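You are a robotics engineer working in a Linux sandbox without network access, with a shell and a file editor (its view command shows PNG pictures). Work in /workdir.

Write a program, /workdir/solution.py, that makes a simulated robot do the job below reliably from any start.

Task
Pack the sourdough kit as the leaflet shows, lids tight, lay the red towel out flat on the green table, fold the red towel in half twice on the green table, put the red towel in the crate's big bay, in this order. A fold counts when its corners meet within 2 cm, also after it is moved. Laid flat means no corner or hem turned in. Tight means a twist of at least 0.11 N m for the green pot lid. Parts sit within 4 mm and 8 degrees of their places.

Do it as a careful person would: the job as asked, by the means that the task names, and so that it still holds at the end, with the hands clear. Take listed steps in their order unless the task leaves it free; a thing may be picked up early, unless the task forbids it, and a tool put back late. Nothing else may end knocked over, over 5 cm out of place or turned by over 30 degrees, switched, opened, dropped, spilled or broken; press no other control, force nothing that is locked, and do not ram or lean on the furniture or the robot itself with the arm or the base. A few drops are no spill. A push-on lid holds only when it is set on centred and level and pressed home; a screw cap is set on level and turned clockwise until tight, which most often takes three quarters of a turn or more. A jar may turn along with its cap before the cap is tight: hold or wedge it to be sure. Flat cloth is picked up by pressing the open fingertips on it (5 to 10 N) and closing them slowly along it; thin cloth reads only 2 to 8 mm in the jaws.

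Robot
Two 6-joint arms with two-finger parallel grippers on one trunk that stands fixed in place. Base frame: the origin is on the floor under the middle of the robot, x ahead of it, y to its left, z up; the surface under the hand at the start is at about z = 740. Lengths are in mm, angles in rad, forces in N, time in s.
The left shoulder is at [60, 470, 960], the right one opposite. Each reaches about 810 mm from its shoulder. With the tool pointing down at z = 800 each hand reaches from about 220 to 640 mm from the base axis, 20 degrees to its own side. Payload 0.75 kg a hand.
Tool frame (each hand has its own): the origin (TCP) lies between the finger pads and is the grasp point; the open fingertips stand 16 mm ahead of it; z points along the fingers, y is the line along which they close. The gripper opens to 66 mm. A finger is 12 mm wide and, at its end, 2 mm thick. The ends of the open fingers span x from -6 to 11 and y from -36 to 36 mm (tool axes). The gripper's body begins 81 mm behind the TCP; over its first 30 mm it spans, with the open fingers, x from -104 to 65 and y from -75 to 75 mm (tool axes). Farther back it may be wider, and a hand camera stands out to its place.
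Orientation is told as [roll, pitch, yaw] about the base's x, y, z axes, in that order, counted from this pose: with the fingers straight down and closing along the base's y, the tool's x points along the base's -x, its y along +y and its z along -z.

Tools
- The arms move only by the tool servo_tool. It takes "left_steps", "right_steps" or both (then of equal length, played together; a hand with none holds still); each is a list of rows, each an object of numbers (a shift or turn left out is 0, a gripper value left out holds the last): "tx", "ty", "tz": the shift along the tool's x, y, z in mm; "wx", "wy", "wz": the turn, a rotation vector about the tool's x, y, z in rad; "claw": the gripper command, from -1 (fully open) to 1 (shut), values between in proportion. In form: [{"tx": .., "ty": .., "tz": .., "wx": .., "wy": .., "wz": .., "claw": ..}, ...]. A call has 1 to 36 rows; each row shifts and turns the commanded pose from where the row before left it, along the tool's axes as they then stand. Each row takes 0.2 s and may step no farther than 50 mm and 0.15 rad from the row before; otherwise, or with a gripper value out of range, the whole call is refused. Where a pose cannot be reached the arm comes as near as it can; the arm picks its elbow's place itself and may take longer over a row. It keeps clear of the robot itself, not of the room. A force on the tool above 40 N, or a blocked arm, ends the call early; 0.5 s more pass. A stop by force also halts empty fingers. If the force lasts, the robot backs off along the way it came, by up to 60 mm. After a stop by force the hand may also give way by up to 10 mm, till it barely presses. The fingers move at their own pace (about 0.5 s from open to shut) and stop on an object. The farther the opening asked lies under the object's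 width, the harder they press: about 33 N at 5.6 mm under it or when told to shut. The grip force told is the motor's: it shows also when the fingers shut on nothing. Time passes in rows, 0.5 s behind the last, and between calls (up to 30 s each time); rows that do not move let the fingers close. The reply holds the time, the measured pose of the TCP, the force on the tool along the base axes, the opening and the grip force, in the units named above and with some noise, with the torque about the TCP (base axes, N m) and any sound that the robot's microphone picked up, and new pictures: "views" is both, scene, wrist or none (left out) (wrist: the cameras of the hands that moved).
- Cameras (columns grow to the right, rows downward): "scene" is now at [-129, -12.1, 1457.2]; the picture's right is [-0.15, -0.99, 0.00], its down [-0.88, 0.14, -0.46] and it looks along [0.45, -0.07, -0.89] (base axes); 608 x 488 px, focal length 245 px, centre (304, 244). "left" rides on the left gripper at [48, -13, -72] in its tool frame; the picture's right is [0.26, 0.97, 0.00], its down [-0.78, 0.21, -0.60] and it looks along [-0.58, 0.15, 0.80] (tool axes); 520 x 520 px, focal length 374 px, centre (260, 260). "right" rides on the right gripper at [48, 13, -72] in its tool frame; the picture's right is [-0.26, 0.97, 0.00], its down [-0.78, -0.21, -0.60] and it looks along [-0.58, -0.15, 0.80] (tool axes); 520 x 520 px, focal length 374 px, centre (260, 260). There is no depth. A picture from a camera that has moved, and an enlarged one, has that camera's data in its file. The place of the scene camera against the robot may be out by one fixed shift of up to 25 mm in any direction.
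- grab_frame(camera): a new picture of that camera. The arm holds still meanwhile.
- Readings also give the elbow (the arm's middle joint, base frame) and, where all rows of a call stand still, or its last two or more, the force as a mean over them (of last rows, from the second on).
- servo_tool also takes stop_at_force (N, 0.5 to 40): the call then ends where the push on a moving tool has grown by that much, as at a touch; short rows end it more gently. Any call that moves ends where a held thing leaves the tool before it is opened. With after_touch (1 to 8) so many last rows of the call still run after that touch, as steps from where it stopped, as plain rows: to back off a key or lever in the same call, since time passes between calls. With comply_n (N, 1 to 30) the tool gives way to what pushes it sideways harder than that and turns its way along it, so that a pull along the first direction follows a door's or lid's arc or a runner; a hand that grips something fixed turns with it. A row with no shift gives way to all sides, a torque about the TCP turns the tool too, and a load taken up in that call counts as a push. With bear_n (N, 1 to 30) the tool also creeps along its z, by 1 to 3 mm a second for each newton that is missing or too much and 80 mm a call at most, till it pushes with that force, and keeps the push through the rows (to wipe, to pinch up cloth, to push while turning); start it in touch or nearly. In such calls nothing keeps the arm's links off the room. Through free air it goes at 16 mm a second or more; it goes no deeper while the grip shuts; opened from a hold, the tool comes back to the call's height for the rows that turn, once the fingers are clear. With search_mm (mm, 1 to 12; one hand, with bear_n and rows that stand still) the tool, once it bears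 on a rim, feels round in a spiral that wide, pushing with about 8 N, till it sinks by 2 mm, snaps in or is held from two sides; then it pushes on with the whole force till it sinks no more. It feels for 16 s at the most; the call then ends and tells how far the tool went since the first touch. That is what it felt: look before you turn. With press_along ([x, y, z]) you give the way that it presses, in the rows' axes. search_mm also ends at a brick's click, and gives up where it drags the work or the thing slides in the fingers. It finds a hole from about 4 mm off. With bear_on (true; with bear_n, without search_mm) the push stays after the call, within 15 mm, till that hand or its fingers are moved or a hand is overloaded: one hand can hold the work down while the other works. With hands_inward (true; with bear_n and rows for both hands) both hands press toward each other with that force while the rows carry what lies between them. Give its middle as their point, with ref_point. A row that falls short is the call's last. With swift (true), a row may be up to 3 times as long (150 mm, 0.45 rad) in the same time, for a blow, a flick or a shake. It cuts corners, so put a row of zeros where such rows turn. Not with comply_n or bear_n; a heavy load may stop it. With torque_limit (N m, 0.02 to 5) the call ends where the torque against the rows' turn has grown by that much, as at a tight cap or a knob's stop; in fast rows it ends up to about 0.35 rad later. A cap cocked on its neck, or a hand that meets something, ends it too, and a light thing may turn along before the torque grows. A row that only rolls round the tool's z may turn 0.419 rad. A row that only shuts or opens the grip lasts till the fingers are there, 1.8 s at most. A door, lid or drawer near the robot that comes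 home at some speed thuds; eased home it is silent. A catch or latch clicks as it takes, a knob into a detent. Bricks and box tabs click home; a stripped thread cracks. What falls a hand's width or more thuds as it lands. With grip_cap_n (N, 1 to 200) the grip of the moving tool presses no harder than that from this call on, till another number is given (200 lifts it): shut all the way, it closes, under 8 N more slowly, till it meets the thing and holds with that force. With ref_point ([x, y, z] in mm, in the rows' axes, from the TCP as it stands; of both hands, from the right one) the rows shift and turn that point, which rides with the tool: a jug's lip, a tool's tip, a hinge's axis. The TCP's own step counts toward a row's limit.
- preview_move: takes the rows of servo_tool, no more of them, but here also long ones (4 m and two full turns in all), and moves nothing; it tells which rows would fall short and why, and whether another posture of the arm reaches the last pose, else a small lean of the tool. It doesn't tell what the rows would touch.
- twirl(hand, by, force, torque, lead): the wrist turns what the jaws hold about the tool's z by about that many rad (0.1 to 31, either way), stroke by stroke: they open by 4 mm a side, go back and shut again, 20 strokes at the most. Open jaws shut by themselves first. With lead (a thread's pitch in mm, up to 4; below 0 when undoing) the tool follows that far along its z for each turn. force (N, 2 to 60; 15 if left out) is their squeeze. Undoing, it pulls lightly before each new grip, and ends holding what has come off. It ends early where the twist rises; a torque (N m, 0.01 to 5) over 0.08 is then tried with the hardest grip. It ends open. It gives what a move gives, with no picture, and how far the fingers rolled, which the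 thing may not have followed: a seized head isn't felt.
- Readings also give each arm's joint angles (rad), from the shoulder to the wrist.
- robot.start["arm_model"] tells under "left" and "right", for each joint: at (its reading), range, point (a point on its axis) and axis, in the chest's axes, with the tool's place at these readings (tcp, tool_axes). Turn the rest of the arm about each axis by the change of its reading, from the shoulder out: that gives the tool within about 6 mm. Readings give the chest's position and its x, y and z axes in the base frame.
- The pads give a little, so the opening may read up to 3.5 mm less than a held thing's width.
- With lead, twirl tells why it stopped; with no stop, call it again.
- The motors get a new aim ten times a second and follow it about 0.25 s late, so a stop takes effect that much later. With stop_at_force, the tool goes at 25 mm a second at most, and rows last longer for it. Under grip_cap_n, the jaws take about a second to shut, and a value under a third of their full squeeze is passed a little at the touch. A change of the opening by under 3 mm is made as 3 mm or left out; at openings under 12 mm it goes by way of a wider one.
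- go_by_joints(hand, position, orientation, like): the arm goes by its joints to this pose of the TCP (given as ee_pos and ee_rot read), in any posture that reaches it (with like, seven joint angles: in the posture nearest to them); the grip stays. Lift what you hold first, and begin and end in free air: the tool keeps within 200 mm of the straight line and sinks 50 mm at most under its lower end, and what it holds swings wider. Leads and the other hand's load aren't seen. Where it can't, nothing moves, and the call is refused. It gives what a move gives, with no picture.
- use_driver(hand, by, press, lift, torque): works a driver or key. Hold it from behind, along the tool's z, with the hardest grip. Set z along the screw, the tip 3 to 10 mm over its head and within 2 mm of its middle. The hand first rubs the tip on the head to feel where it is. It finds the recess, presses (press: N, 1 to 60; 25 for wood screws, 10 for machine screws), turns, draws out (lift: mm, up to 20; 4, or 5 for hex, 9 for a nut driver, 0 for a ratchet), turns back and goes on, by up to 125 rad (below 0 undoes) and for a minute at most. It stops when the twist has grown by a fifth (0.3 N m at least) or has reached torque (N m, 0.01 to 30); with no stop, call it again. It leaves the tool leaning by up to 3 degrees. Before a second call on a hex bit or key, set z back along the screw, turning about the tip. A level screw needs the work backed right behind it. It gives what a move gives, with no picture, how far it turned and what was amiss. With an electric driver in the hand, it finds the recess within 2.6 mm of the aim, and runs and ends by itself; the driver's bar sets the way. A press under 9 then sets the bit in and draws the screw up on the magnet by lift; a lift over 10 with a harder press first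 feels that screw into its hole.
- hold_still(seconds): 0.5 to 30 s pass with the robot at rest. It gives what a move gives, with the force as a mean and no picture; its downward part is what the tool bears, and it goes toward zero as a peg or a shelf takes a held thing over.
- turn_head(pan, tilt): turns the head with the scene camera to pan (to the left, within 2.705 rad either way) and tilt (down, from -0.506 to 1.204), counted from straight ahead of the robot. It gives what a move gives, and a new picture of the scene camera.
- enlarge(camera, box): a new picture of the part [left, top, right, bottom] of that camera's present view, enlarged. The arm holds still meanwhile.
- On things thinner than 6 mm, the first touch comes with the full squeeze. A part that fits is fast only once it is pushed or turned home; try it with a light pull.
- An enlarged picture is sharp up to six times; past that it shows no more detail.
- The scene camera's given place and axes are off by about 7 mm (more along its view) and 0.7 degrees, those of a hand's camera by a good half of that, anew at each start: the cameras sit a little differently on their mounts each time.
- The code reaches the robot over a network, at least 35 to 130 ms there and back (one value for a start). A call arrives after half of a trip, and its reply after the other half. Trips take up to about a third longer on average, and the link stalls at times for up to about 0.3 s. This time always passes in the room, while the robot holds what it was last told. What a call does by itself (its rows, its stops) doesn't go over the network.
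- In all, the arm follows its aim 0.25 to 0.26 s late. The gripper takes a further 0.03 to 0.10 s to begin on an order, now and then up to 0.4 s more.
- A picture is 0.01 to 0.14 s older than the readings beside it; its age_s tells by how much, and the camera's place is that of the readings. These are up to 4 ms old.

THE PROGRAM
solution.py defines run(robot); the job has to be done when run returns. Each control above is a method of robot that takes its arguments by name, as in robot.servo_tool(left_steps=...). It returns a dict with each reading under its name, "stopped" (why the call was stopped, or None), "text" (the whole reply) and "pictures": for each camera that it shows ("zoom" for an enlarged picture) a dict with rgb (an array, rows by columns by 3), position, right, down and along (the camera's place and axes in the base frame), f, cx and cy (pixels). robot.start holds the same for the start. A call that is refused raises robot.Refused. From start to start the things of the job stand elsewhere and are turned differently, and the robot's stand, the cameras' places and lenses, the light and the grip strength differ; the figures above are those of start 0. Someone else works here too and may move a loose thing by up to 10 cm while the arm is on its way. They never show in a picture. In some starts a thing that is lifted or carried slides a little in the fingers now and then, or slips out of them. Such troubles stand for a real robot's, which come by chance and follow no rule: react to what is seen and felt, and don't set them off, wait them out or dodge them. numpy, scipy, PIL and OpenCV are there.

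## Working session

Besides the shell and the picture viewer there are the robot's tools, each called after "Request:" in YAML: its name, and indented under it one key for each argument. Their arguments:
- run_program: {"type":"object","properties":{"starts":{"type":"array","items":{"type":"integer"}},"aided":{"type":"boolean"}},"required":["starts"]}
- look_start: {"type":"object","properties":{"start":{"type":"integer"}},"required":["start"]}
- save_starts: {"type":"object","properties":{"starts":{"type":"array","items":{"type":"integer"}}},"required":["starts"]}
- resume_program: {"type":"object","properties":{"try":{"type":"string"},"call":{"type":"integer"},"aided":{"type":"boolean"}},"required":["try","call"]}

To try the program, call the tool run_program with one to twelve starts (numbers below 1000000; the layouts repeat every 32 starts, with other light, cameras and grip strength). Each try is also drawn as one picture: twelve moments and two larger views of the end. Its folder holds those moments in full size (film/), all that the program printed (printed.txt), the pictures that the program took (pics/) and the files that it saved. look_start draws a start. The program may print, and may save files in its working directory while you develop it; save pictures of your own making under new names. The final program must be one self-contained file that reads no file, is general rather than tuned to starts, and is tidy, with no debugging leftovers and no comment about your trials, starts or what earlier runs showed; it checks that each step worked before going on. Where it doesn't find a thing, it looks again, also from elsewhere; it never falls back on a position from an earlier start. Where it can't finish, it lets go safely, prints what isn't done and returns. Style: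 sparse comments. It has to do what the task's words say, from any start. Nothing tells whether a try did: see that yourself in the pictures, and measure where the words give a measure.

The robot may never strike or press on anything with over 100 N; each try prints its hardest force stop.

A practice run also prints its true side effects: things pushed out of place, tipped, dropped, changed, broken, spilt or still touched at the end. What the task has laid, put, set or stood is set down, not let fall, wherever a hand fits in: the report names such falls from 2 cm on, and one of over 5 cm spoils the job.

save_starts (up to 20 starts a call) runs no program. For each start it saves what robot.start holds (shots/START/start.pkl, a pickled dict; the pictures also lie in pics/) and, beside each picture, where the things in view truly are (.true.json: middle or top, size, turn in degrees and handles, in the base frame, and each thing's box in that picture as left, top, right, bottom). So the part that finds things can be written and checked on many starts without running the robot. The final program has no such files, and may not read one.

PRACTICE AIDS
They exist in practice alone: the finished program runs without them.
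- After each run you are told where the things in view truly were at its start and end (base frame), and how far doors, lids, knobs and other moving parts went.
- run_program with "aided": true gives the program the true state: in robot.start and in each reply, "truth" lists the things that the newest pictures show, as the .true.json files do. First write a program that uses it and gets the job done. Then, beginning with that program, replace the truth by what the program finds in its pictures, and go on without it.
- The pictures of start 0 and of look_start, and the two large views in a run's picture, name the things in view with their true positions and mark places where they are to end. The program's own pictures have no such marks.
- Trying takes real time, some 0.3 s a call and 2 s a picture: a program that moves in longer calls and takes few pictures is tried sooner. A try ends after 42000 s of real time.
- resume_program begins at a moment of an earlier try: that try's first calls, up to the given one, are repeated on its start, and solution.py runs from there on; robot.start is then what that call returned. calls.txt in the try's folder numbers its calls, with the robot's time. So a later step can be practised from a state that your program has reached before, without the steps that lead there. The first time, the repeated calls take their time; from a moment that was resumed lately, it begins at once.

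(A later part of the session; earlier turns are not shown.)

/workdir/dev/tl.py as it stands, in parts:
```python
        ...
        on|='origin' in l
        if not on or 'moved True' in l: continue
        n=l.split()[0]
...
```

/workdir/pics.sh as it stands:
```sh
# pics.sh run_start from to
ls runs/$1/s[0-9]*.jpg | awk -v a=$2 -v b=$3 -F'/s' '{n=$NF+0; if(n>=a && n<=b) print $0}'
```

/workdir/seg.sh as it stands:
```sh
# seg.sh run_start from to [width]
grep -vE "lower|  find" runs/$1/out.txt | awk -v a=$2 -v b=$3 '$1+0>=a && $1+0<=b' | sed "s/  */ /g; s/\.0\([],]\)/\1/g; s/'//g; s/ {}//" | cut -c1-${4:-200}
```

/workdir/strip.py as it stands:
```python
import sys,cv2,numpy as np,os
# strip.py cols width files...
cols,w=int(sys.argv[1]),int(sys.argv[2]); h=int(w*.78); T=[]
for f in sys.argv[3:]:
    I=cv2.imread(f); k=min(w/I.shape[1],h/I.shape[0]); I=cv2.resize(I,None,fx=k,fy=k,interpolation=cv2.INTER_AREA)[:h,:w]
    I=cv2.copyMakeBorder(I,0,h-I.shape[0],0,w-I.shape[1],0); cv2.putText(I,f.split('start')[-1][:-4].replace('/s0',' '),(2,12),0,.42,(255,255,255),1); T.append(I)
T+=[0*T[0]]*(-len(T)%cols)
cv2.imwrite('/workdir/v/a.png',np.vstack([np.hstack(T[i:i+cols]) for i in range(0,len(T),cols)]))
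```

View /workdir/v/a.png

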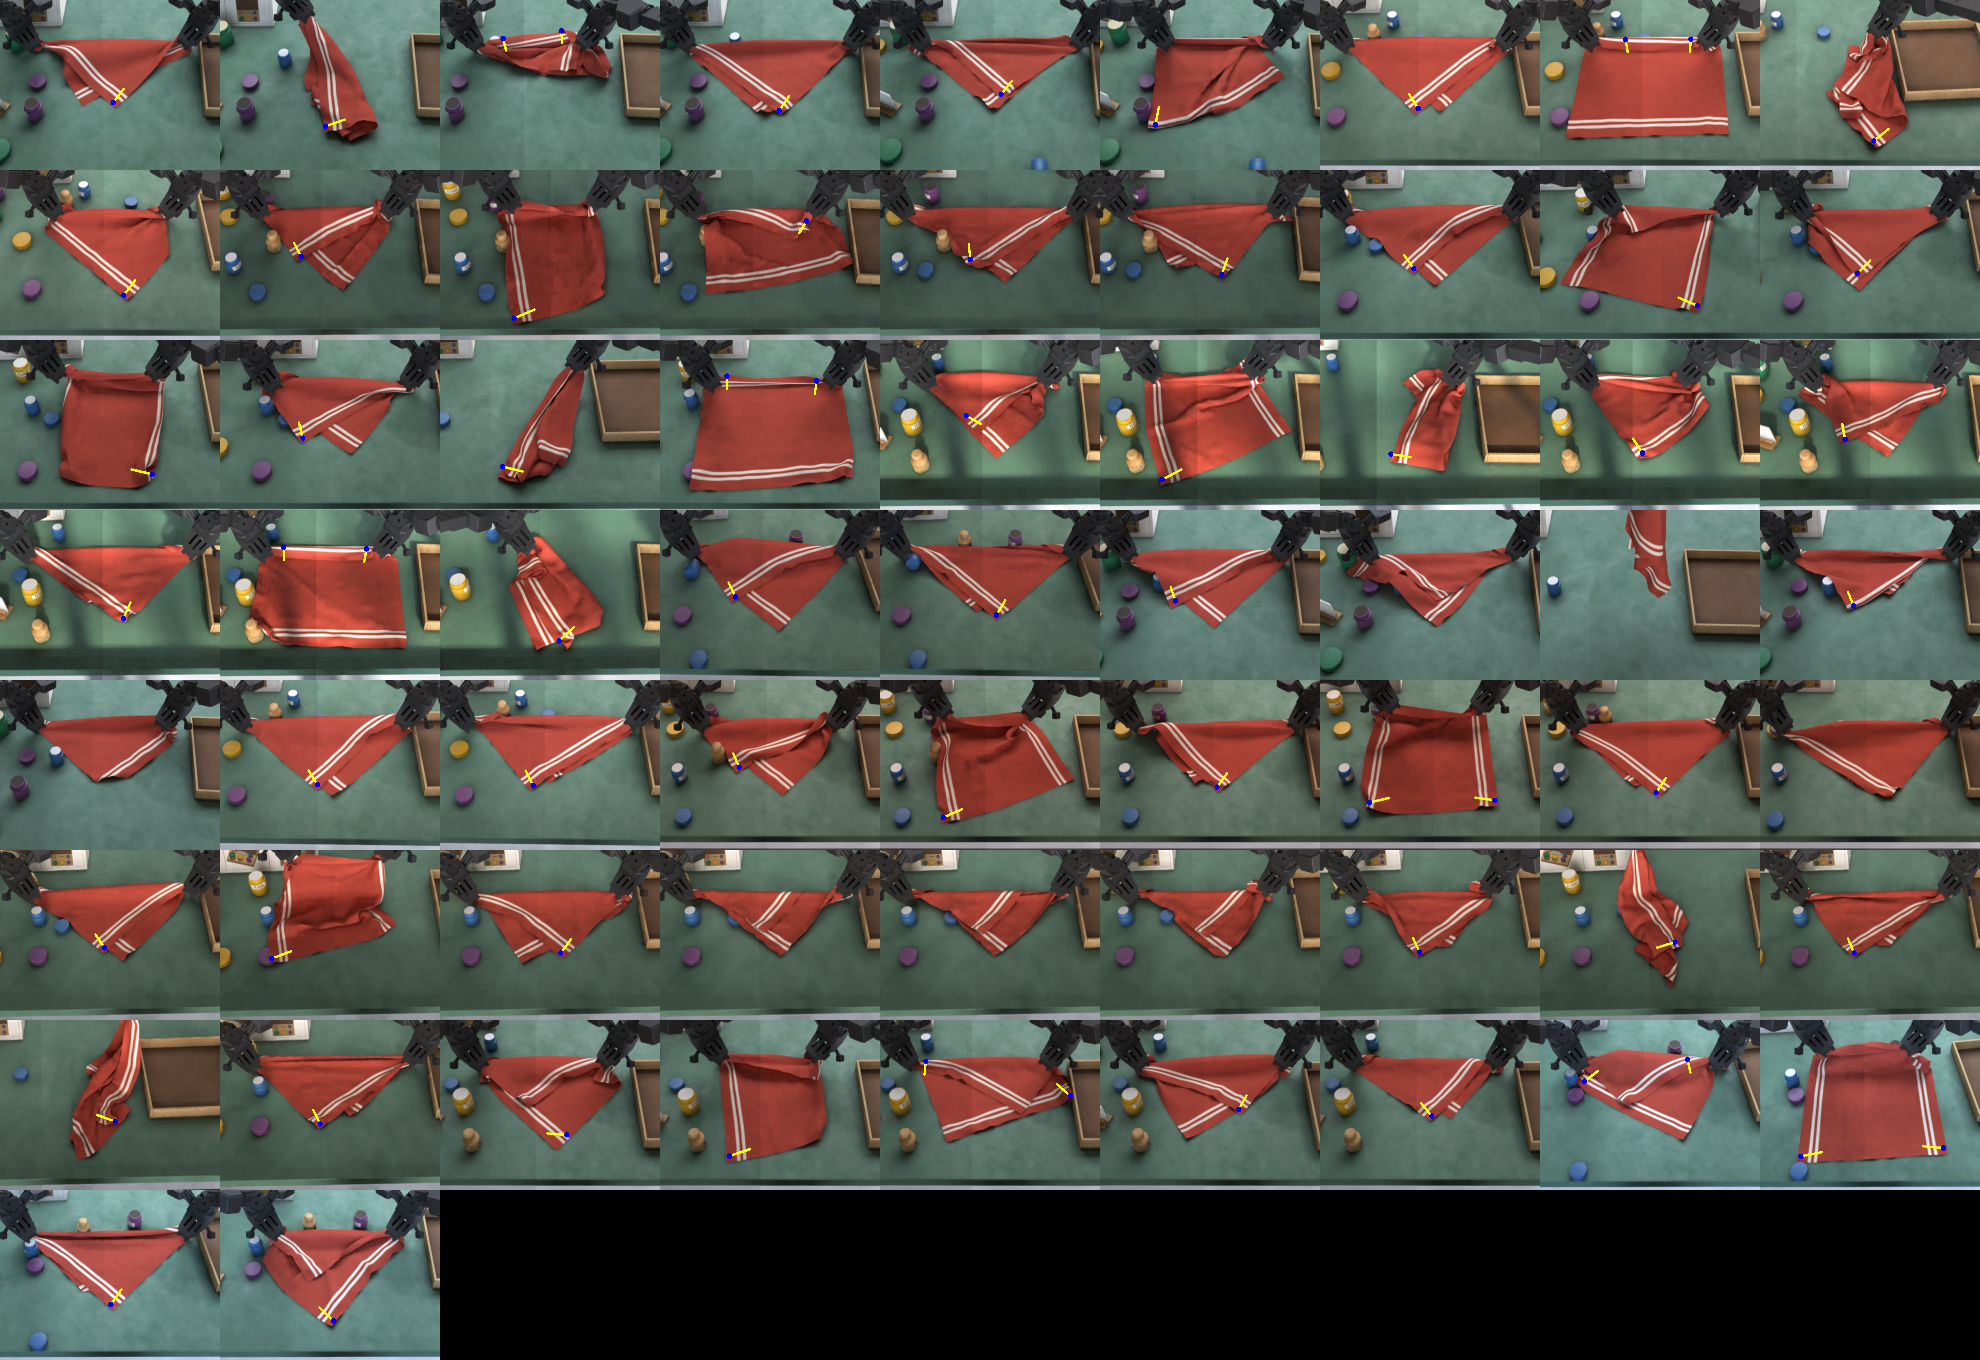

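```bash
cd /workdir && python3 strip.py 6 320 $(bash pics.sh 035_start0 364 430) $(bash pics.sh 035_start2 329 400 | grep -vE "s034[789]|s035[0-3]") $(bash pics.sh 035_start4 360 425) $(bash pics.sh 035_start6 301 330)
```

```text
(no output)
```

View /workdir/v/a.png

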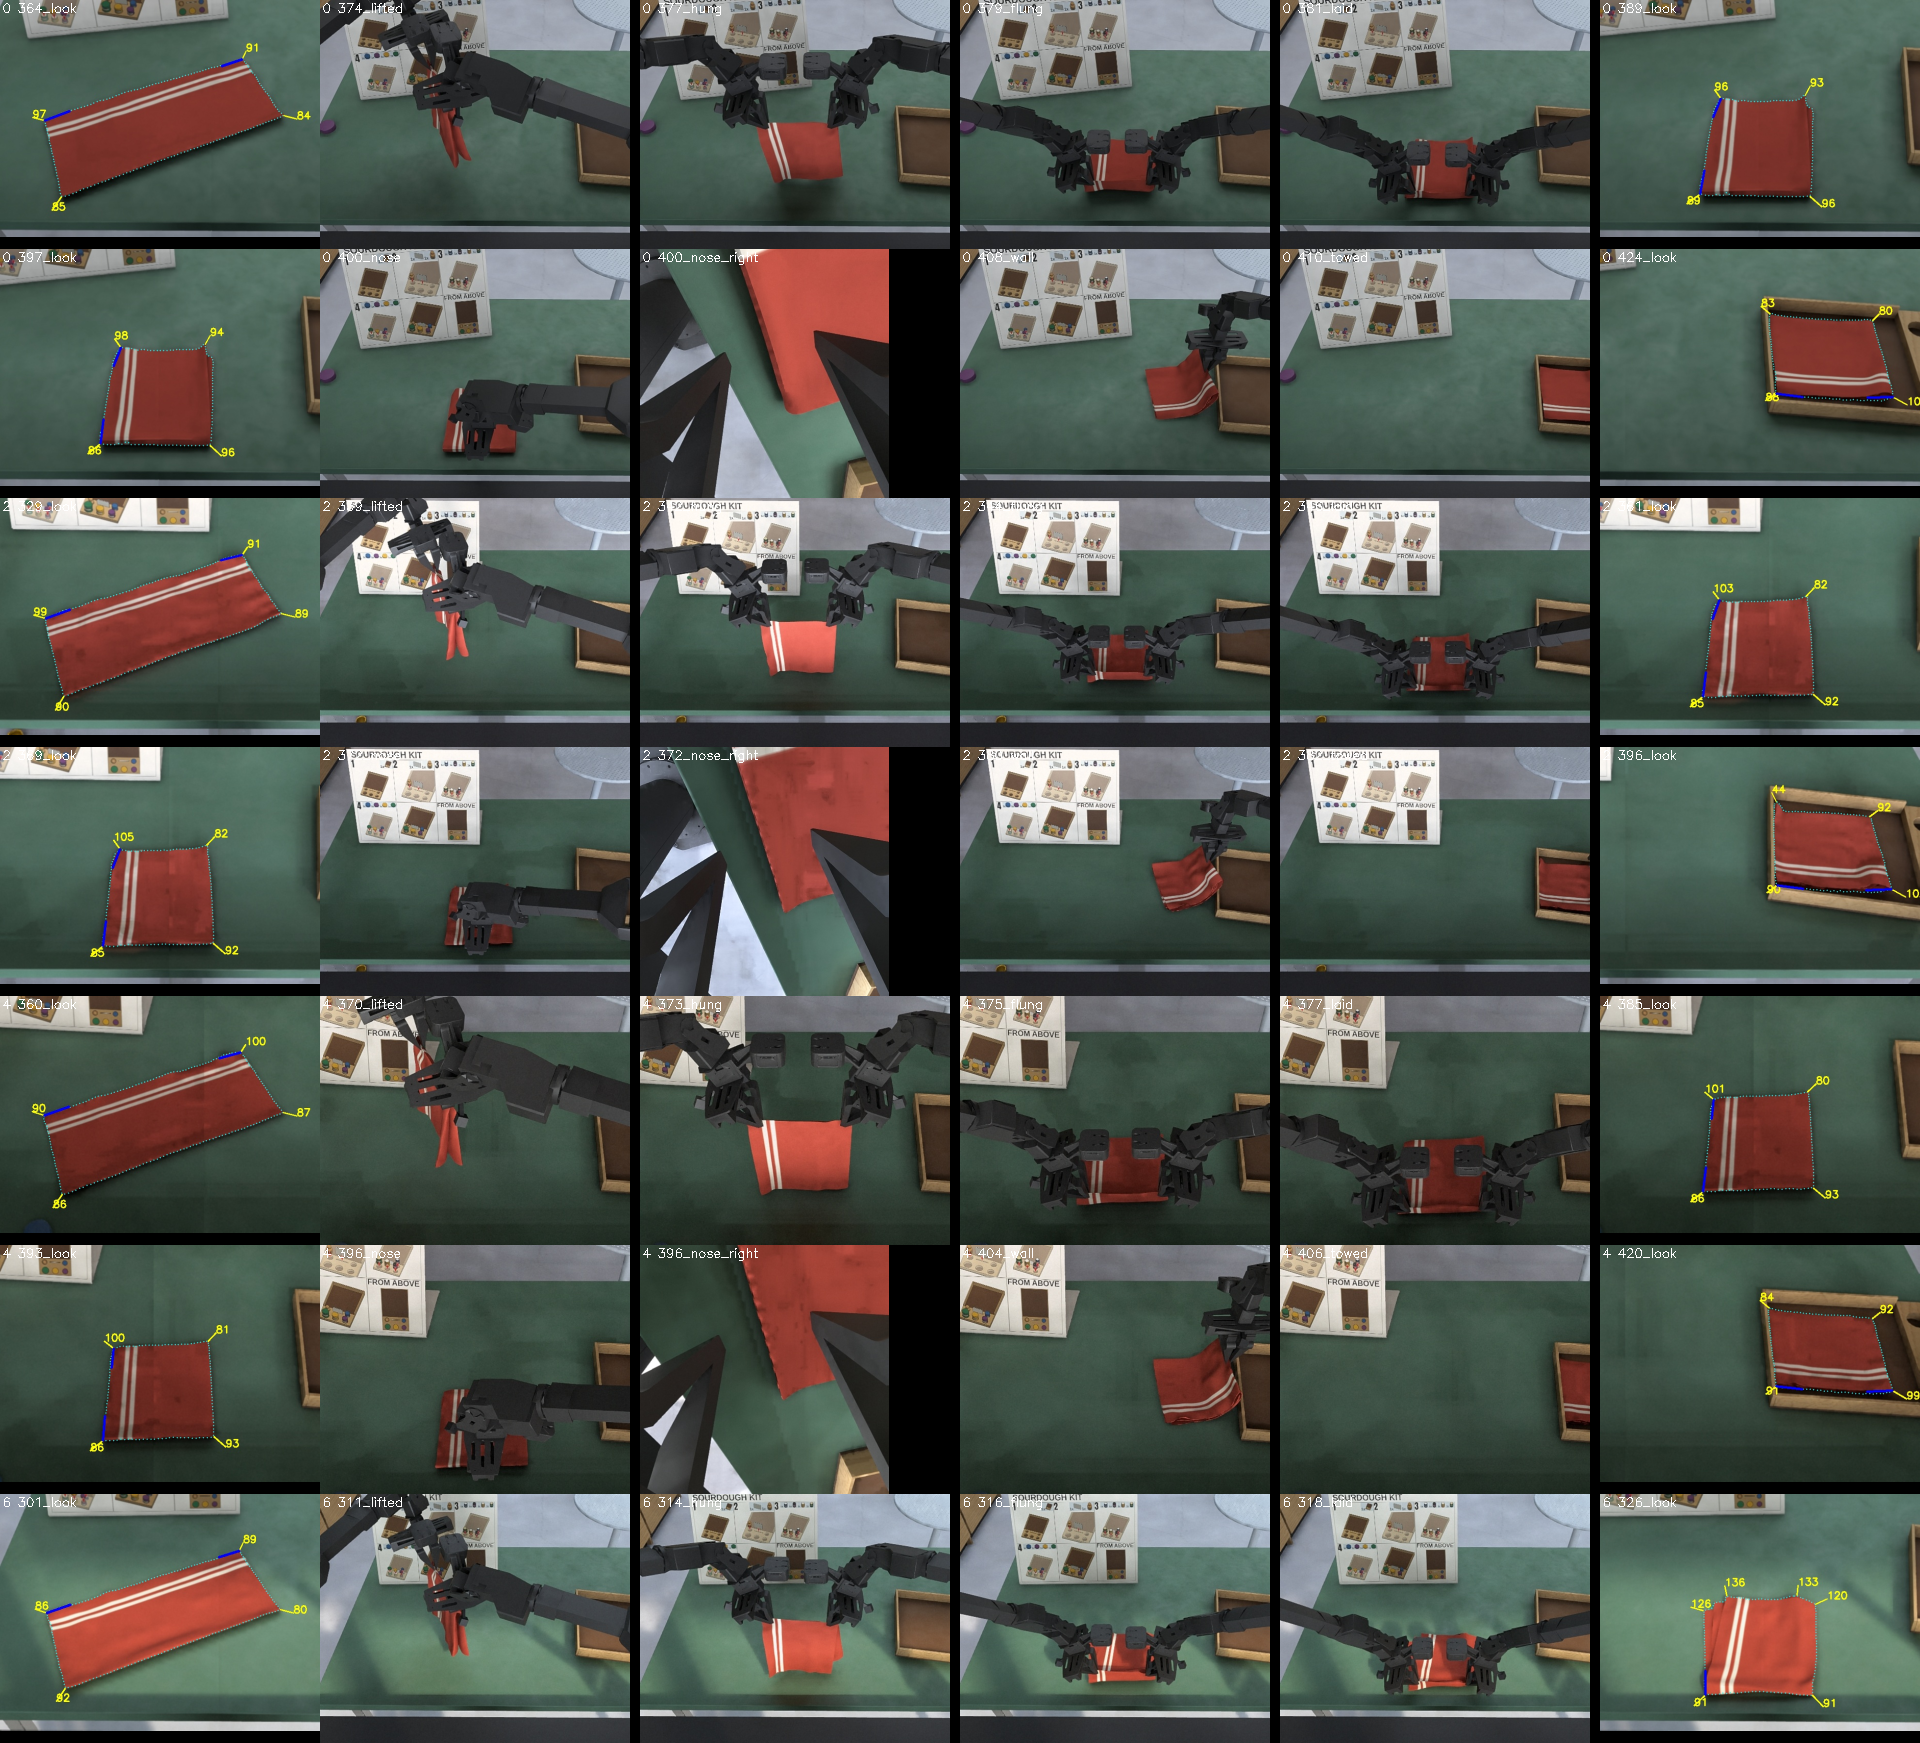

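```bash
cd /workdir && for a in "2 327 396" "4 358 420" "6 299 326" "3 268 294" "7 417 490" "9 277 310"; do set -- $a; echo "== $1"; bash seg.sh 035_start$1 $2 $3 130 | grep -E "CLOTH|pinch|TROUBLE|MOVED|moved" | grep -vE "CLOTH (nose|flung)" | sed 's/array//g; s/moved True//' | awk '/CLOTH/{k=$0; sub(/^[0-9]+ [0-9]+s/,"",k); if(k==p) next; p=k} {print}' | grep -vE "^[0-9]+ [0-9]+s +\[\(" ; done
```

```text
== 2
327 532s CLOTH [[602, -13, 749], [604, -8, 748], [448, 348, 743], [443, 347, 741]] 0.51 755.0
336 552s pinch left [509.7 158.8 742. ] lean 17 [-1.6 0.5 0.8] 4.6 50.0 20
336 552s pinch right [384.4 101.7 742. ] lean 33 [3.7 2.5 1.3] 8.1 50.0 20
339 555s CLOTH lifted [[532, 150, 794], [537, 134, 804], [513, 179, 798], [522, 163, 793]] 0.05 995.0
342 565s CLOTH hung [[382, 121, 759], [392, 125, 771], [340, 124, 763], [354, 123, 759]] 0.05 958.0
346 569s CLOTH laid [[491, 125, 750], [482, 133, 746], [472, 139, 741], [486, 128, 742]] 0.25 770.0
349 572s CLOTH hung [[393, 116, 757], [403, 120, 771], [350, 122, 759], [366, 122, 755]] 0.05 959.0
353 576s CLOTH laid [[490, 125, 749], [480, 134, 746], [471, 138, 741], [483, 130, 743]] 0.25 771.0
361 586s CLOTH [[488, 127, 749], [478, 136, 746], [469, 140, 741], [481, 132, 743]] 0.26 765.0
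377 599s pinch right [312. 48. 742.] lean 8 [-7.7 3.7 -1. ] 4.6 50.0 9
380 607s CLOTH wall [[407, -84, 750], [402, -94, 747], [399, -101, 741], [403, -89, 744]] 0.21 836.0
382 611s CLOTH towed [[413, -238, 757], [409, -240, 756], [407, -244, 746], [410, -239, 749]] 0.25 777.0
396 620s CLOTH [[413, -238, 757], [409, -241, 756], [407, -244, 746], [410, -239, 749]] 0.25 776.0
== 4
358 580s CLOTH [[601, -10, 741], [604, -9, 742], [444, 344, 745], [440, 346, 741]] 0.51 752.0
367 600s pinch left [508.9 157.9 742. ] lean 17 [ 1.8 -1.8 1.5] 8.5 50.0 20
367 600s pinch right [384.7 99.1 742. ] lean 33 [-1.2 3. 2.9] 8.1 50.0 20
370 604s CLOTH lifted [[539, 159, 802], [545, 145, 809], [525, 189, 806], [530, 179, 799]] 0.05 1000.0
373 614s CLOTH hung [[371, 125, 756], [386, 126, 766], [336, 123, 758], [347, 125, 753]] 0.05 954.0
377 618s CLOTH laid [[483, 129, 743], [481, 132, 744], [469, 135, 741], [484, 128, 741]] 0.24 767.0
385 628s CLOTH [[483, 130, 743], [480, 133, 744], [469, 136, 741], [483, 128, 741]] 0.26 757.0
401 641s pinch right [318.3 45. 742. ] lean 8 [-7.4 4.8 0.2] 4.2 50.0 9
404 648s CLOTH wall [[398, -46, 743], [396, -49, 744], [393, -58, 741], [398, -44, 741]] 0.2 837.0
406 652s CLOTH towed [[398, -210, 748], [397, -210, 750], [395, -214, 746], [399, -208, 747]] 0.25 771.0
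420 661s CLOTH [[398, -210, 748], [397, -209, 750], [395, -214, 746], [399, -208, 746]] 0.26 760.0
== 6
299 528s CLOTH [[455, -69, 741], [544, -143, 752], [350, -121, 741], [319, -6, 741]] 0.28 795.0
308 548s pinch left [508.6 162.2 742. ] lean 17 [-0.1 -1.8 2.6] 8.8 50.0 20
308 548s pinch right [386.5 104.3 742. ] lean 33 [2.8 3.1 3.7] 8.4 50.0 20
311 552s CLOTH lifted [[455, -69, 741], [544, -143, 752], [350, -121, 741], [319, -6, 741]] 0.28 795.0
314 562s CLOTH hung [[455, -69, 741], [544, -143, 752], [350, -121, 741], [319, -6, 741]] 0.28 795.0
318 565s CLOTH laid [[455, -69, 741], [544, -143, 752], [350, -121, 741], [319, -6, 741]] 0.28 795.0
326 577s CLOTH [[455, -69, 741], [544, -143, 752], [350, -121, 741], [319, -6, 741]] 0.28 795.0
326 577s TOWEL TROUBLE the second fold is uneven
== 3
268 483s CLOTH [[481, -69, 741], [550, -166, 741], [351, -127, 741], [335, -5, 751]] 0.27 798.0
277 502s pinch left [508.3 168.1 742. ] lean 17 [ 1.4 -1.6 1.6] 6.1 50.0 20
277 502s pinch right [386.2 108.9 742. ] lean 33 [3.2 0.6 2.1] 7.9 50.0 20
280 505s CLOTH lifted [[481, -69, 741], [550, -166, 741], [351, -127, 741], [335, -5, 751]] 0.27 798.0
282 509s CLOTH hung [[481, -69, 741], [550, -166, 741], [351, -127, 741], [335, -5, 751]] 0.27 798.0
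286 512s CLOTH laid [[481, -69, 741], [550, -166, 741], [351, -127, 741], [335, -5, 751]] 0.27 798.0
294 525s CLOTH [[481, -69, 741], [550, -166, 741], [351, -127, 741], [335, -5, 751]] 0.27 798.0
294 525s TOWEL TROUBLE the second fold is uneven
== 7
417 729s CLOTH [[603, -5, 744], [599, 9, 750], [426, 351, 744], [438, 347, 741]] 0.51 759.0
426 749s pinch left [500.2 169.7 742. ] lean 17 [ 0.5 -1.4 2.5] 7.9 50.0 20
426 749s pinch right [375.5 104. 742. ] lean 33 [3. 1. 5.5] 8.2 50.0 20
429 752s CLOTH lifted [[536, 149, 794], [540, 148, 814], [536, 213, 833], [542, 189, 821]] 0.08 999.0
431 755s CLOTH hung [[503, 71, 752], [513, 68, 775], [503, 133, 792], [511, 106, 782]] 0.08 961.0
435 758s CLOTH laid [[447, 199, 741], [461, 180, 741], [476, 186, 744], [477, 183, 741]] 0.25 769.0
438 762s CLOTH hung [[487, 92, 746], [492, 87, 766], [494, 132, 788], [501, 109, 777]] 0.07 958.0
442 766s CLOTH laid [[451, 198, 741], [464, 178, 741], [477, 185, 744], [477, 184, 741]] 0.25 769.0
450 779s CLOTH [[450, 199, 741], [463, 179, 741], [477, 185, 745], [478, 184, 741]] 0.27 764.0
468 794s pinch right [435.6 1.7 742. ] lean 8 [ 4.1 -0.9 4.4] 0.0 28.1 9
474 803s CLOTH [[449, 199, 741], [463, 180, 741], [477, 186, 745], [478, 185, 741]] 0.27 762.0
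483 815s pinch right [434.3 3.6 742. ] lean 8 [ 7.7 -1.6 2.1] 5.6 50.0 9
486 822s CLOTH wall [[412, -35, 741], [422, -56, 741], [437, -56, 745], [438, -56, 741]] 0.25 808.0
487 826s moved False [(right, ([ 2.7, 2.1, -1.8]), 0, 7, [-2.2, 0.2, 0.8])]
488 827s TOWEL TROUBLE the towel slipped out of the fingers
== 9
277 483s CLOTH [[481, -69, 741], [550, -166, 741], [351, -127, 741], [335, -5, 751]] 0.27 798.0
290 504s pinch left [506.1 164. 742. ] lean 17 [-1. 1.4 0.9] 2.9 8.4 20
290 504s pinch right [377.2 105.2 742. ] lean 33 [0.9 2.4 7.3] 3.6 8.4 20
293 515s pinch left [506.1 164. 742. ] lean 17 [-0.3 0.3 0.6] 4.8 50.0 23
293 515s pinch right [377.2 105.2 742. ] lean 33 [-0.5 0.9 6.7] 8.9 50.0 23
296 519s CLOTH lifted [[481, -69, 741], [550, -166, 741], [351, -127, 741], [335, -5, 751]] 0.27 798.0
298 522s CLOTH hung [[481, -69, 741], [550, -166, 741], [351, -127, 741], [335, -5, 751]] 0.27 798.0
302 525s CLOTH laid [[481, -69, 741], [550, -166, 741], [351, -127, 741], [335, -5, 751]] 0.27 798.0
310 538s CLOTH [[481, -69, 741], [550, -166, 741], [351, -127, 741], [335, -5, 751]] 0.27 798.0
310 538s TOWEL TROUBLE the second fold is uneven
```

```bash
cd /workdir && python3 strip.py 6 320 $(bash pics.sh 035_start3 270 295) $(bash pics.sh 035_start7 419 436) $(bash pics.sh 035_start7 450 500 | head -7) $(bash pics.sh 035_start9 243 311)  $(bash pics.sh 035_start8 446 481) $(bash pics.sh 035_start11 541 579)
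```

```text
(no output)
```

View /workdir/v/a.png

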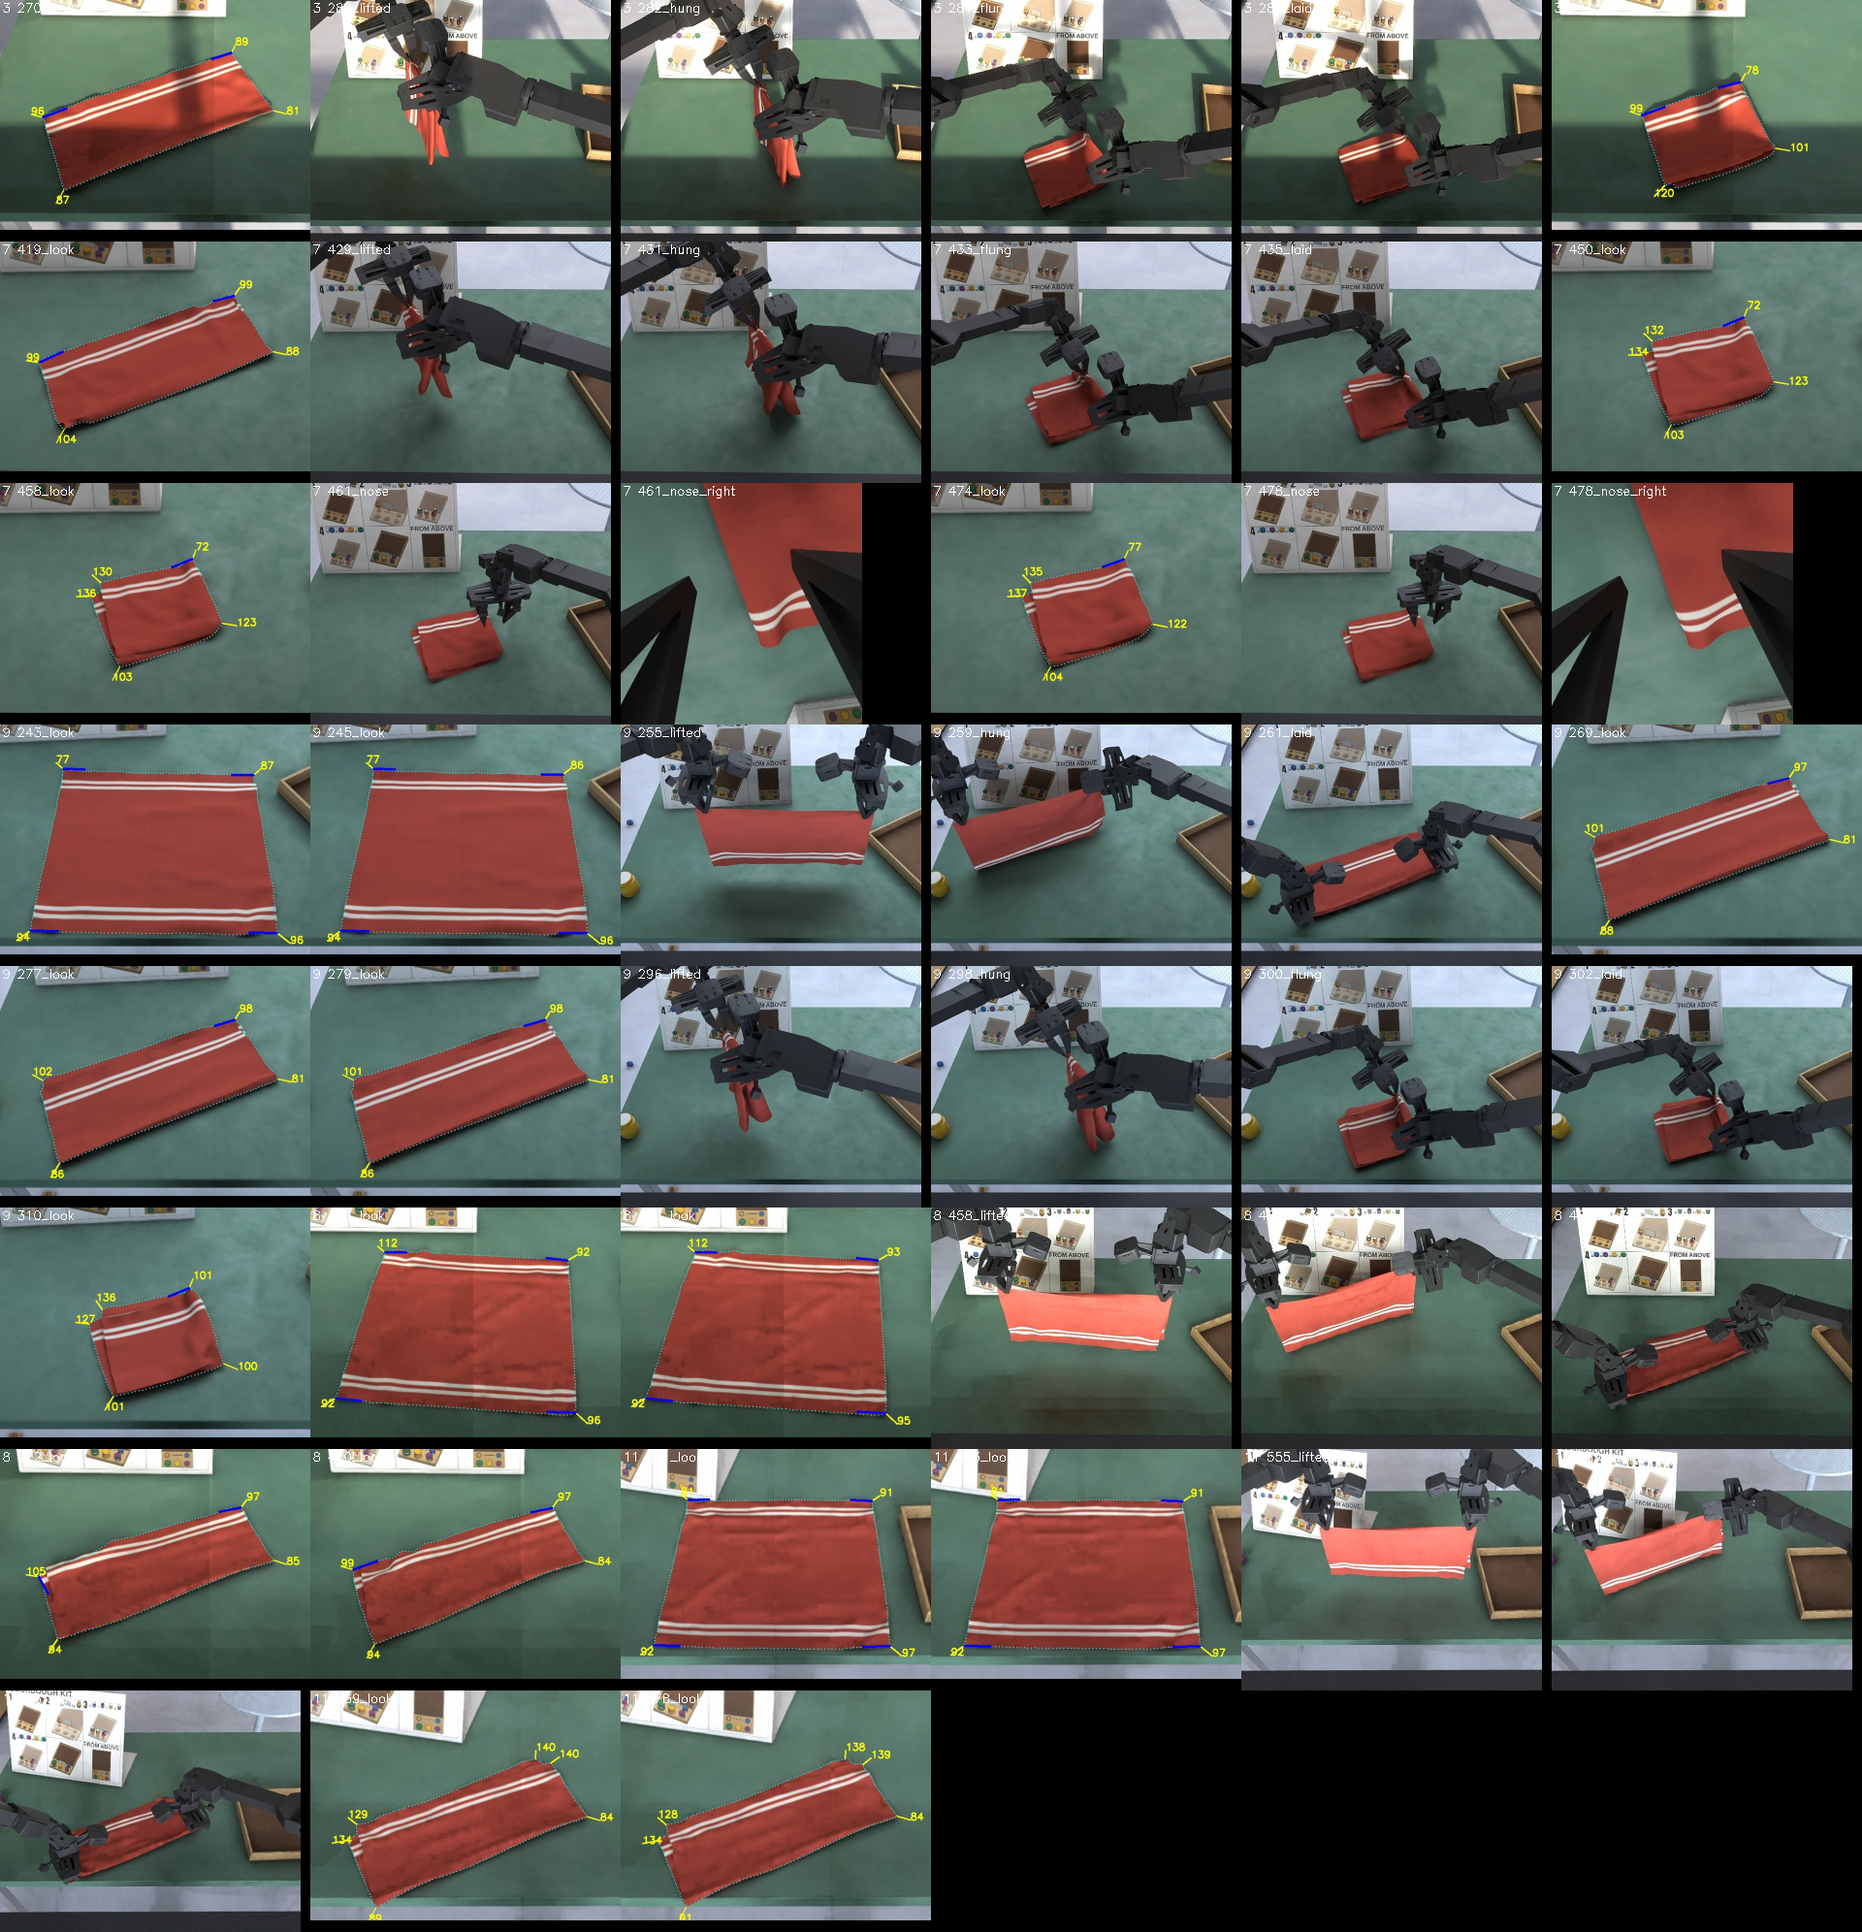

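```bash
cd /workdir && for a in "0 328 362" "2 293 327" "4 324 358" "7 383 417" "8 446 480" "9 243 277" "11 541 578" "3 234 268" "6 265 299"; do set -- $a; echo "== $1"; bash seg.sh 035_start$1 $2 $3 135 | grep -E "CLOTH|pinch|look|level" | sed 's/array//g; s/ \[(\[.*//' | awk '/CLOTH/{k=$0; sub(/^[0-9]+ [0-9]+s CLOTH [a-z]* ?/,"",k); if(k==p) next; p=k} {print}' | cut -d' ' -f1,3- ; grep "level" runs/035_start$1/out.txt | cut -d' ' -f3-5 | tr '\n' ' '; echo; done
```

```text
== 0
328 look area 1.009 flaw 7.2 [397. 348.3 394.1 360.5] [[271, -152], [619, -141], [616, 252], [255, 244]]
328 CLOTH [[275, -154, 742], [629, -141, 741], [614, 249, 742], [264, 238, 742]] 1.0 748.0
330 look area 1.006 flaw 6.7 [396.5 347.9 393.5 360. ] [[270, -151], [618, -140], [615, 252], [255, 244]]
337 pinch left [439.7 230.2 742. ] lean 0 [-2.3 0.8 0. ] 4.3 50.0 9
337 pinch right [ 450.3 -128. 742. ] lean 0 [-2. -0.8 -0.6] 5.0 50.0 9
340 CLOTH lifted [[451, -150, 794], [453, -147, 800], [456, 244, 796], [437, 242, 796]] 0.08 972.0
344 CLOTH hung [[632, -3, 750], [635, -1, 768], [486, 359, 750], [467, 350, 748]] 0.11 924.0
346 CLOTH laid [[605, -19, 741], [611, -11, 741], [448, 345, 743], [444, 343, 741]] 0.49 762.0
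354 look area 0.485 flaw 12.1 [395.8 164.6 395.8 177.4] [[455, -79], [605, -11], [452, 352], [290, 280]]
354 CLOTH [[605, -19, 741], [611, -12, 741], [448, 344, 743], [444, 342, 741]] 0.51 755.0
362 look area 0.485 flaw 10.3 [397.5 166.1 389.6 177.5] [[452, -80], [601, -8], [450, 350], [287, 280]]
362 CLOTH [[603, -16, 741], [609, -9, 741], [447, 344, 743], [443, 342, 741]] 0.51 755.0
level left -0.39 level right 0.15 level left -0.12 level right -0.02 
== 2
293 look area 1.012 flaw 7.0 [393.7 357.6 396.9 352.1] [[265, -175], [622, -178], [622, 217], [270, 217]]
293 CLOTH [[269, -179, 741], [621, -176, 741], [624, 214, 741], [270, 214, 743]] 1.0 748.0
295 look area 1.009 flaw 6.8 [393.1 357. 396.3 351.6] [[264, -175], [621, -178], [621, 217], [270, 217]]
302 pinch left [449.1 199.4 742. ] lean 0 [-0.7 -1.8 -1. ] 7.5 50.0 9
302 pinch right [ 447.4 -159. 742. ] lean 0 [-1.2 -3. -1.5] 7.5 50.0 9
305 CLOTH lifted [[450, -177, 797], [460, -170, 797], [465, 217, 795], [444, 218, 794]] 0.08 972.0
309 CLOTH hung [[628, 0, 750], [654, 15, 760], [473, 359, 752], [458, 353, 751]] 0.11 927.0
311 CLOTH laid [[601, -14, 749], [603, -9, 748], [446, 348, 744], [440, 347, 741]] 0.49 765.0
319 look area 0.494 flaw 5.4 [399.2 172. 393.7 173.9] [[451, -81], [606, -6], [445, 352], [287, 281]]
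319 CLOTH [[602, -13, 749], [604, -8, 748], [446, 348, 744], [440, 346, 741]] 0.51 756.0
327 look area 0.495 flaw 6.3 [399.3 173.5 392.7 172.9] [[450, -82], [606, -6], [447, 352], [289, 282]]
327 CLOTH [[602, -13, 749], [604, -8, 748], [448, 348, 743], [443, 347, 741]] 0.51 755.0
level left -0.17 level right 0.03 level left 0.19 level right -0.12 
== 4
324 look area 1.016 flaw 6.2 [396. 356.4 396.1 355.9] [[270, -149], [626, -136], [611, 259], [256, 246]]
324 CLOTH [[270, -148, 743], [624, -135, 741], [608, 254, 743], [254, 243, 743]] 1.0 751.0
326 look area 1.014 flaw 6.0 [395.4 356. 395.6 355.4] [[269, -148], [625, -136], [610, 258], [255, 246]]
333 pinch left [439.6 234.2 742. ] lean 0 [-0.1 -0.1 -0.7] 2.7 50.0 9
333 pinch right [ 454.4 -124. 742. ] lean 0 [-0.5 0.9 -0.8] 2.2 50.0 9
336 CLOTH lifted [[447, -142, 799], [464, -138, 799], [453, 248, 798], [426, 249, 796]] 0.07 975.0
340 CLOTH hung [[628, 3, 754], [648, 12, 763], [471, 357, 753], [456, 355, 750]] 0.11 928.0
342 CLOTH laid [[602, -9, 741], [605, -7, 742], [441, 346, 745], [436, 349, 741]] 0.48 766.0
350 look area 0.496 flaw 6.2 [397.6 174.4 393.8 172.4] [[452, -81], [610, -8], [444, 348], [286, 279]]
350 CLOTH [[601, -10, 741], [604, -9, 742], [441, 345, 745], [436, 347, 741]] 0.51 752.0
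358 look area 0.496 flaw 5.6 [397.1 175.6 391.3 172.2] [[450, -82], [609, -8], [446, 347], [288, 279]]
358 CLOTH [[601, -10, 741], [604, -9, 742], [444, 344, 745], [440, 346, 741]] 0.51 752.0
level left -0.39 level right -0.13 level left 0.26 level right -0.26 
== 7
383 look area 0.999 flaw 12.2 [397.7 362.9 389.7 348.5] [[279, -168], [641, -142], [606, 245], [258, 228]]
383 CLOTH [[276, -168, 741], [629, -138, 746], [607, 246, 742], [259, 223, 743]] 0.98 753.0
385 look area 0.997 flaw 12.2 [397.1 362.4 389.2 348.1] [[279, -168], [640, -142], [605, 245], [257, 228]]
392 pinch left [442.5 219.7 742. ] lean 0 [2.4 0.4 0.8] 3.0 50.0 9
392 pinch right [ 461.5 -137.3 742. ] lean 0 [ 1.2 -1.1 0.8] 6.6 50.0 9
395 CLOTH lifted [[462, -154, 793], [467, -139, 796], [458, 242, 812], [424, 235, 796]] 0.08 971.0
399 CLOTH hung [[638, 13, 748], [640, 25, 757], [476, 371, 769], [451, 355, 750]] 0.12 927.0
401 CLOTH laid [[602, -12, 743], [600, 2, 748], [423, 350, 745], [436, 346, 741]] 0.49 765.0
409 look area 0.496 flaw 13.9 [394.7 178.1 402. 172.7] [[450, -78], [612, -5], [433, 353], [278, 276]]
409 CLOTH [[602, -11, 744], [600, 3, 749], [423, 351, 744], [435, 347, 741]] 0.51 759.0
417 look area 0.495 flaw 13.4 [394.9 180.3 395.7 172.3] [[448, -79], [610, -1], [435, 353], [280, 277]]
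417 CLOTH [[603, -5, 744], [599, 9, 750], [426, 351, 744], [438, 347, 741]] 0.51 759.0
level left 0.17 level right 0.18 
== 8
446 look area 0.981 flaw 8.4 [396.4 347.8 387.9 347.8] [[263, -135], [610, -156], [635, 230], [288, 259]]
446 CLOTH [[609, -156, 741], [266, -133, 749], [289, 258, 744], [621, 211, 741]] 0.97 749.0
448 look area 0.978 flaw 8.4 [395.9 347.2 387.3 347.5] [[262, -135], [609, -156], [634, 230], [288, 259]]
455 pinch left [466. 227. 742.] lean 0 [-0.3 -0.5 -0.2] 7.0 50.0 9
455 pinch right [ 444.5 -128.1 742. ] lean 0 [ 0.2 1.3 -0.7] 2.6 50.0 9
458 CLOTH lifted [[441, -154, 819], [428, -138, 789], [452, 252, 800], [455, 224, 812]] 0.08 975.0
462 CLOTH hung [[651, 4, 783], [609, 3, 745], [448, 360, 749], [463, 334, 762]] 0.1 929.0
464 CLOTH laid [[591, -24, 741], [562, -22, 741], [400, 326, 741], [423, 320, 744]] 0.46 767.0
472 look area 0.457 flaw 24.8 [400.4 144.9 405. 180.4] [[461, -79], [594, -22], [444, 353], [280, 277]]
472 CLOTH [[591, -24, 741], [562, -22, 741], [400, 326, 741], [424, 319, 744]] 0.47 768.0
480 look area 0.463 flaw 9.9 [395.8 146.5 404.8 177.6] [[464, -77], [599, -19], [432, 349], [274, 268]]
480 CLOTH [[591, -22, 741], [562, -20, 741], [431, 343, 741], [437, 330, 742]] 0.48 760.0
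level left 0.28 level right 0.12 
== 9
243 look area 1.010 flaw 6.6 [397.5 351.4 391.1 360.8] [[262, -173], [613, -174], [627, 216], [266, 223]]
243 CLOTH [[481, -69, 741], [550, -166, 741], [351, -127, 741], [335, -5, 751]] 0.27 798.0
245 look area 1.007 flaw 6.8 [397. 351. 390.4 360.2] [[261, -173], [612, -174], [626, 216], [266, 223]]
252 pinch left [455.3 201.1 742. ] lean 0 [ 3.9 -2.1 -0.4] 7.7 50.0 9
252 pinch right [ 446.2 -155.9 742. ] lean 0 [ 2.1 -0.6 1.4] 9.6 50.0 9
269 look area 0.511 flaw 10.9 [396.8 181. 400.7 175. ] [[446, -81], [613, -10], [446, 354], [287, 282]]
277 look area 0.509 flaw 8.9 [398.2 179.5 395.2 177.4] [[449, -83], [611, -5], [445, 352], [284, 279]]
level left -0.06 level right 0.04 
== 11
541 look area 1.003 flaw 9.2 [398.1 355.2 392.9 350.6] [[309, -155], [664, -158], [666, 234], [315, 242]]
541 CLOTH [[531, 81, 741], [600, -16, 741], [401, 23, 741], [385, 145, 751]] 0.27 798.0
543 look area 1.000 flaw 9.2 [397.4 354.5 392.1 350.2] [[308, -155], [663, -157], [665, 234], [315, 242]]
552 pinch left [498.2 219.5 742. ] lean 0 [ 1.2 -0.2 4.6] 2.0 8.5 9
552 pinch right [ 494.8 -138.5 742. ] lean 0 [0.1 0.5 2.2] 2.2 8.5 9
569 look area 0.504 flaw 22.1 [395.8 178.2 414.3 167.3] [[467, -75], [628, 0], [425, 361], [282, 274]]
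578 look area 0.504 flaw 22.7 [395.1 178.6 413. 169.1] [[467, -75], [629, 0], [426, 359], [281, 273]]
level left 0.24 level right -0.37 
== 3
234 look area 1.011 flaw 3.1 [396.4 356.8 394.4 353.9] [[274, -160], [631, -149], [622, 244], [268, 236]]
234 CLOTH [[481, -69, 741], [550, -166, 741], [351, -127, 741], [335, -5, 751]] 0.27 798.0
236 look area 1.008 flaw 3.0 [395.6 356.2 393.9 353.5] [[274, -159], [630, -149], [621, 244], [268, 235]]
243 pinch left [450.9 222. 742. ] lean 0 [-1.5 0.1 -0.5] 6.1 50.0 9
243 pinch right [ 459. -136. 742.] lean 0 [-0. 0.3 -1.1] 2.5 50.0 9
260 look area 0.492 flaw 7.0 [398.7 170.4 394.5 173.2] [[460, -79], [612, -3], [446, 354], [290, 281]]
268 look area 0.492 flaw 7.0 [397.3 171.1 393.4 173.3] [[459, -79], [612, -3], [448, 354], [291, 280]]
level left -0.08 level right 0.36 
== 6
265 look area 1.011 flaw 5.6 [398.1 353.5 392.5 358.2] [[271, -168], [625, -169], [630, 223], [272, 229]]
265 CLOTH [[455, -69, 741], [544, -143, 752], [350, -121, 741], [319, -6, 741]] 0.28 795.0
267 look area 1.008 flaw 5.2 [397.6 353.8 392. 357.2] [[270, -168], [624, -168], [629, 223], [272, 228]]
274 pinch left [458.1 207.8 742. ] lean 0 [-1.4 -1.8 0.8] 2.4 50.0 9
274 pinch right [ 453.1 -151. 742. ] lean 0 [ 1.2 -0.6 -0.8] 7.4 50.0 9
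291 look area 0.485 flaw 3.8 [398.6 167.5 394.1 172.6] [[459, -77], [610, -4], [443, 353], [286, 281]]
299 look area 0.484 flaw 3.7 [398. 168.3 388.9 173.6] [[456, -76], [607, -2], [447, 352], [287, 284]]
level left -0.12 level right 0.37 
```

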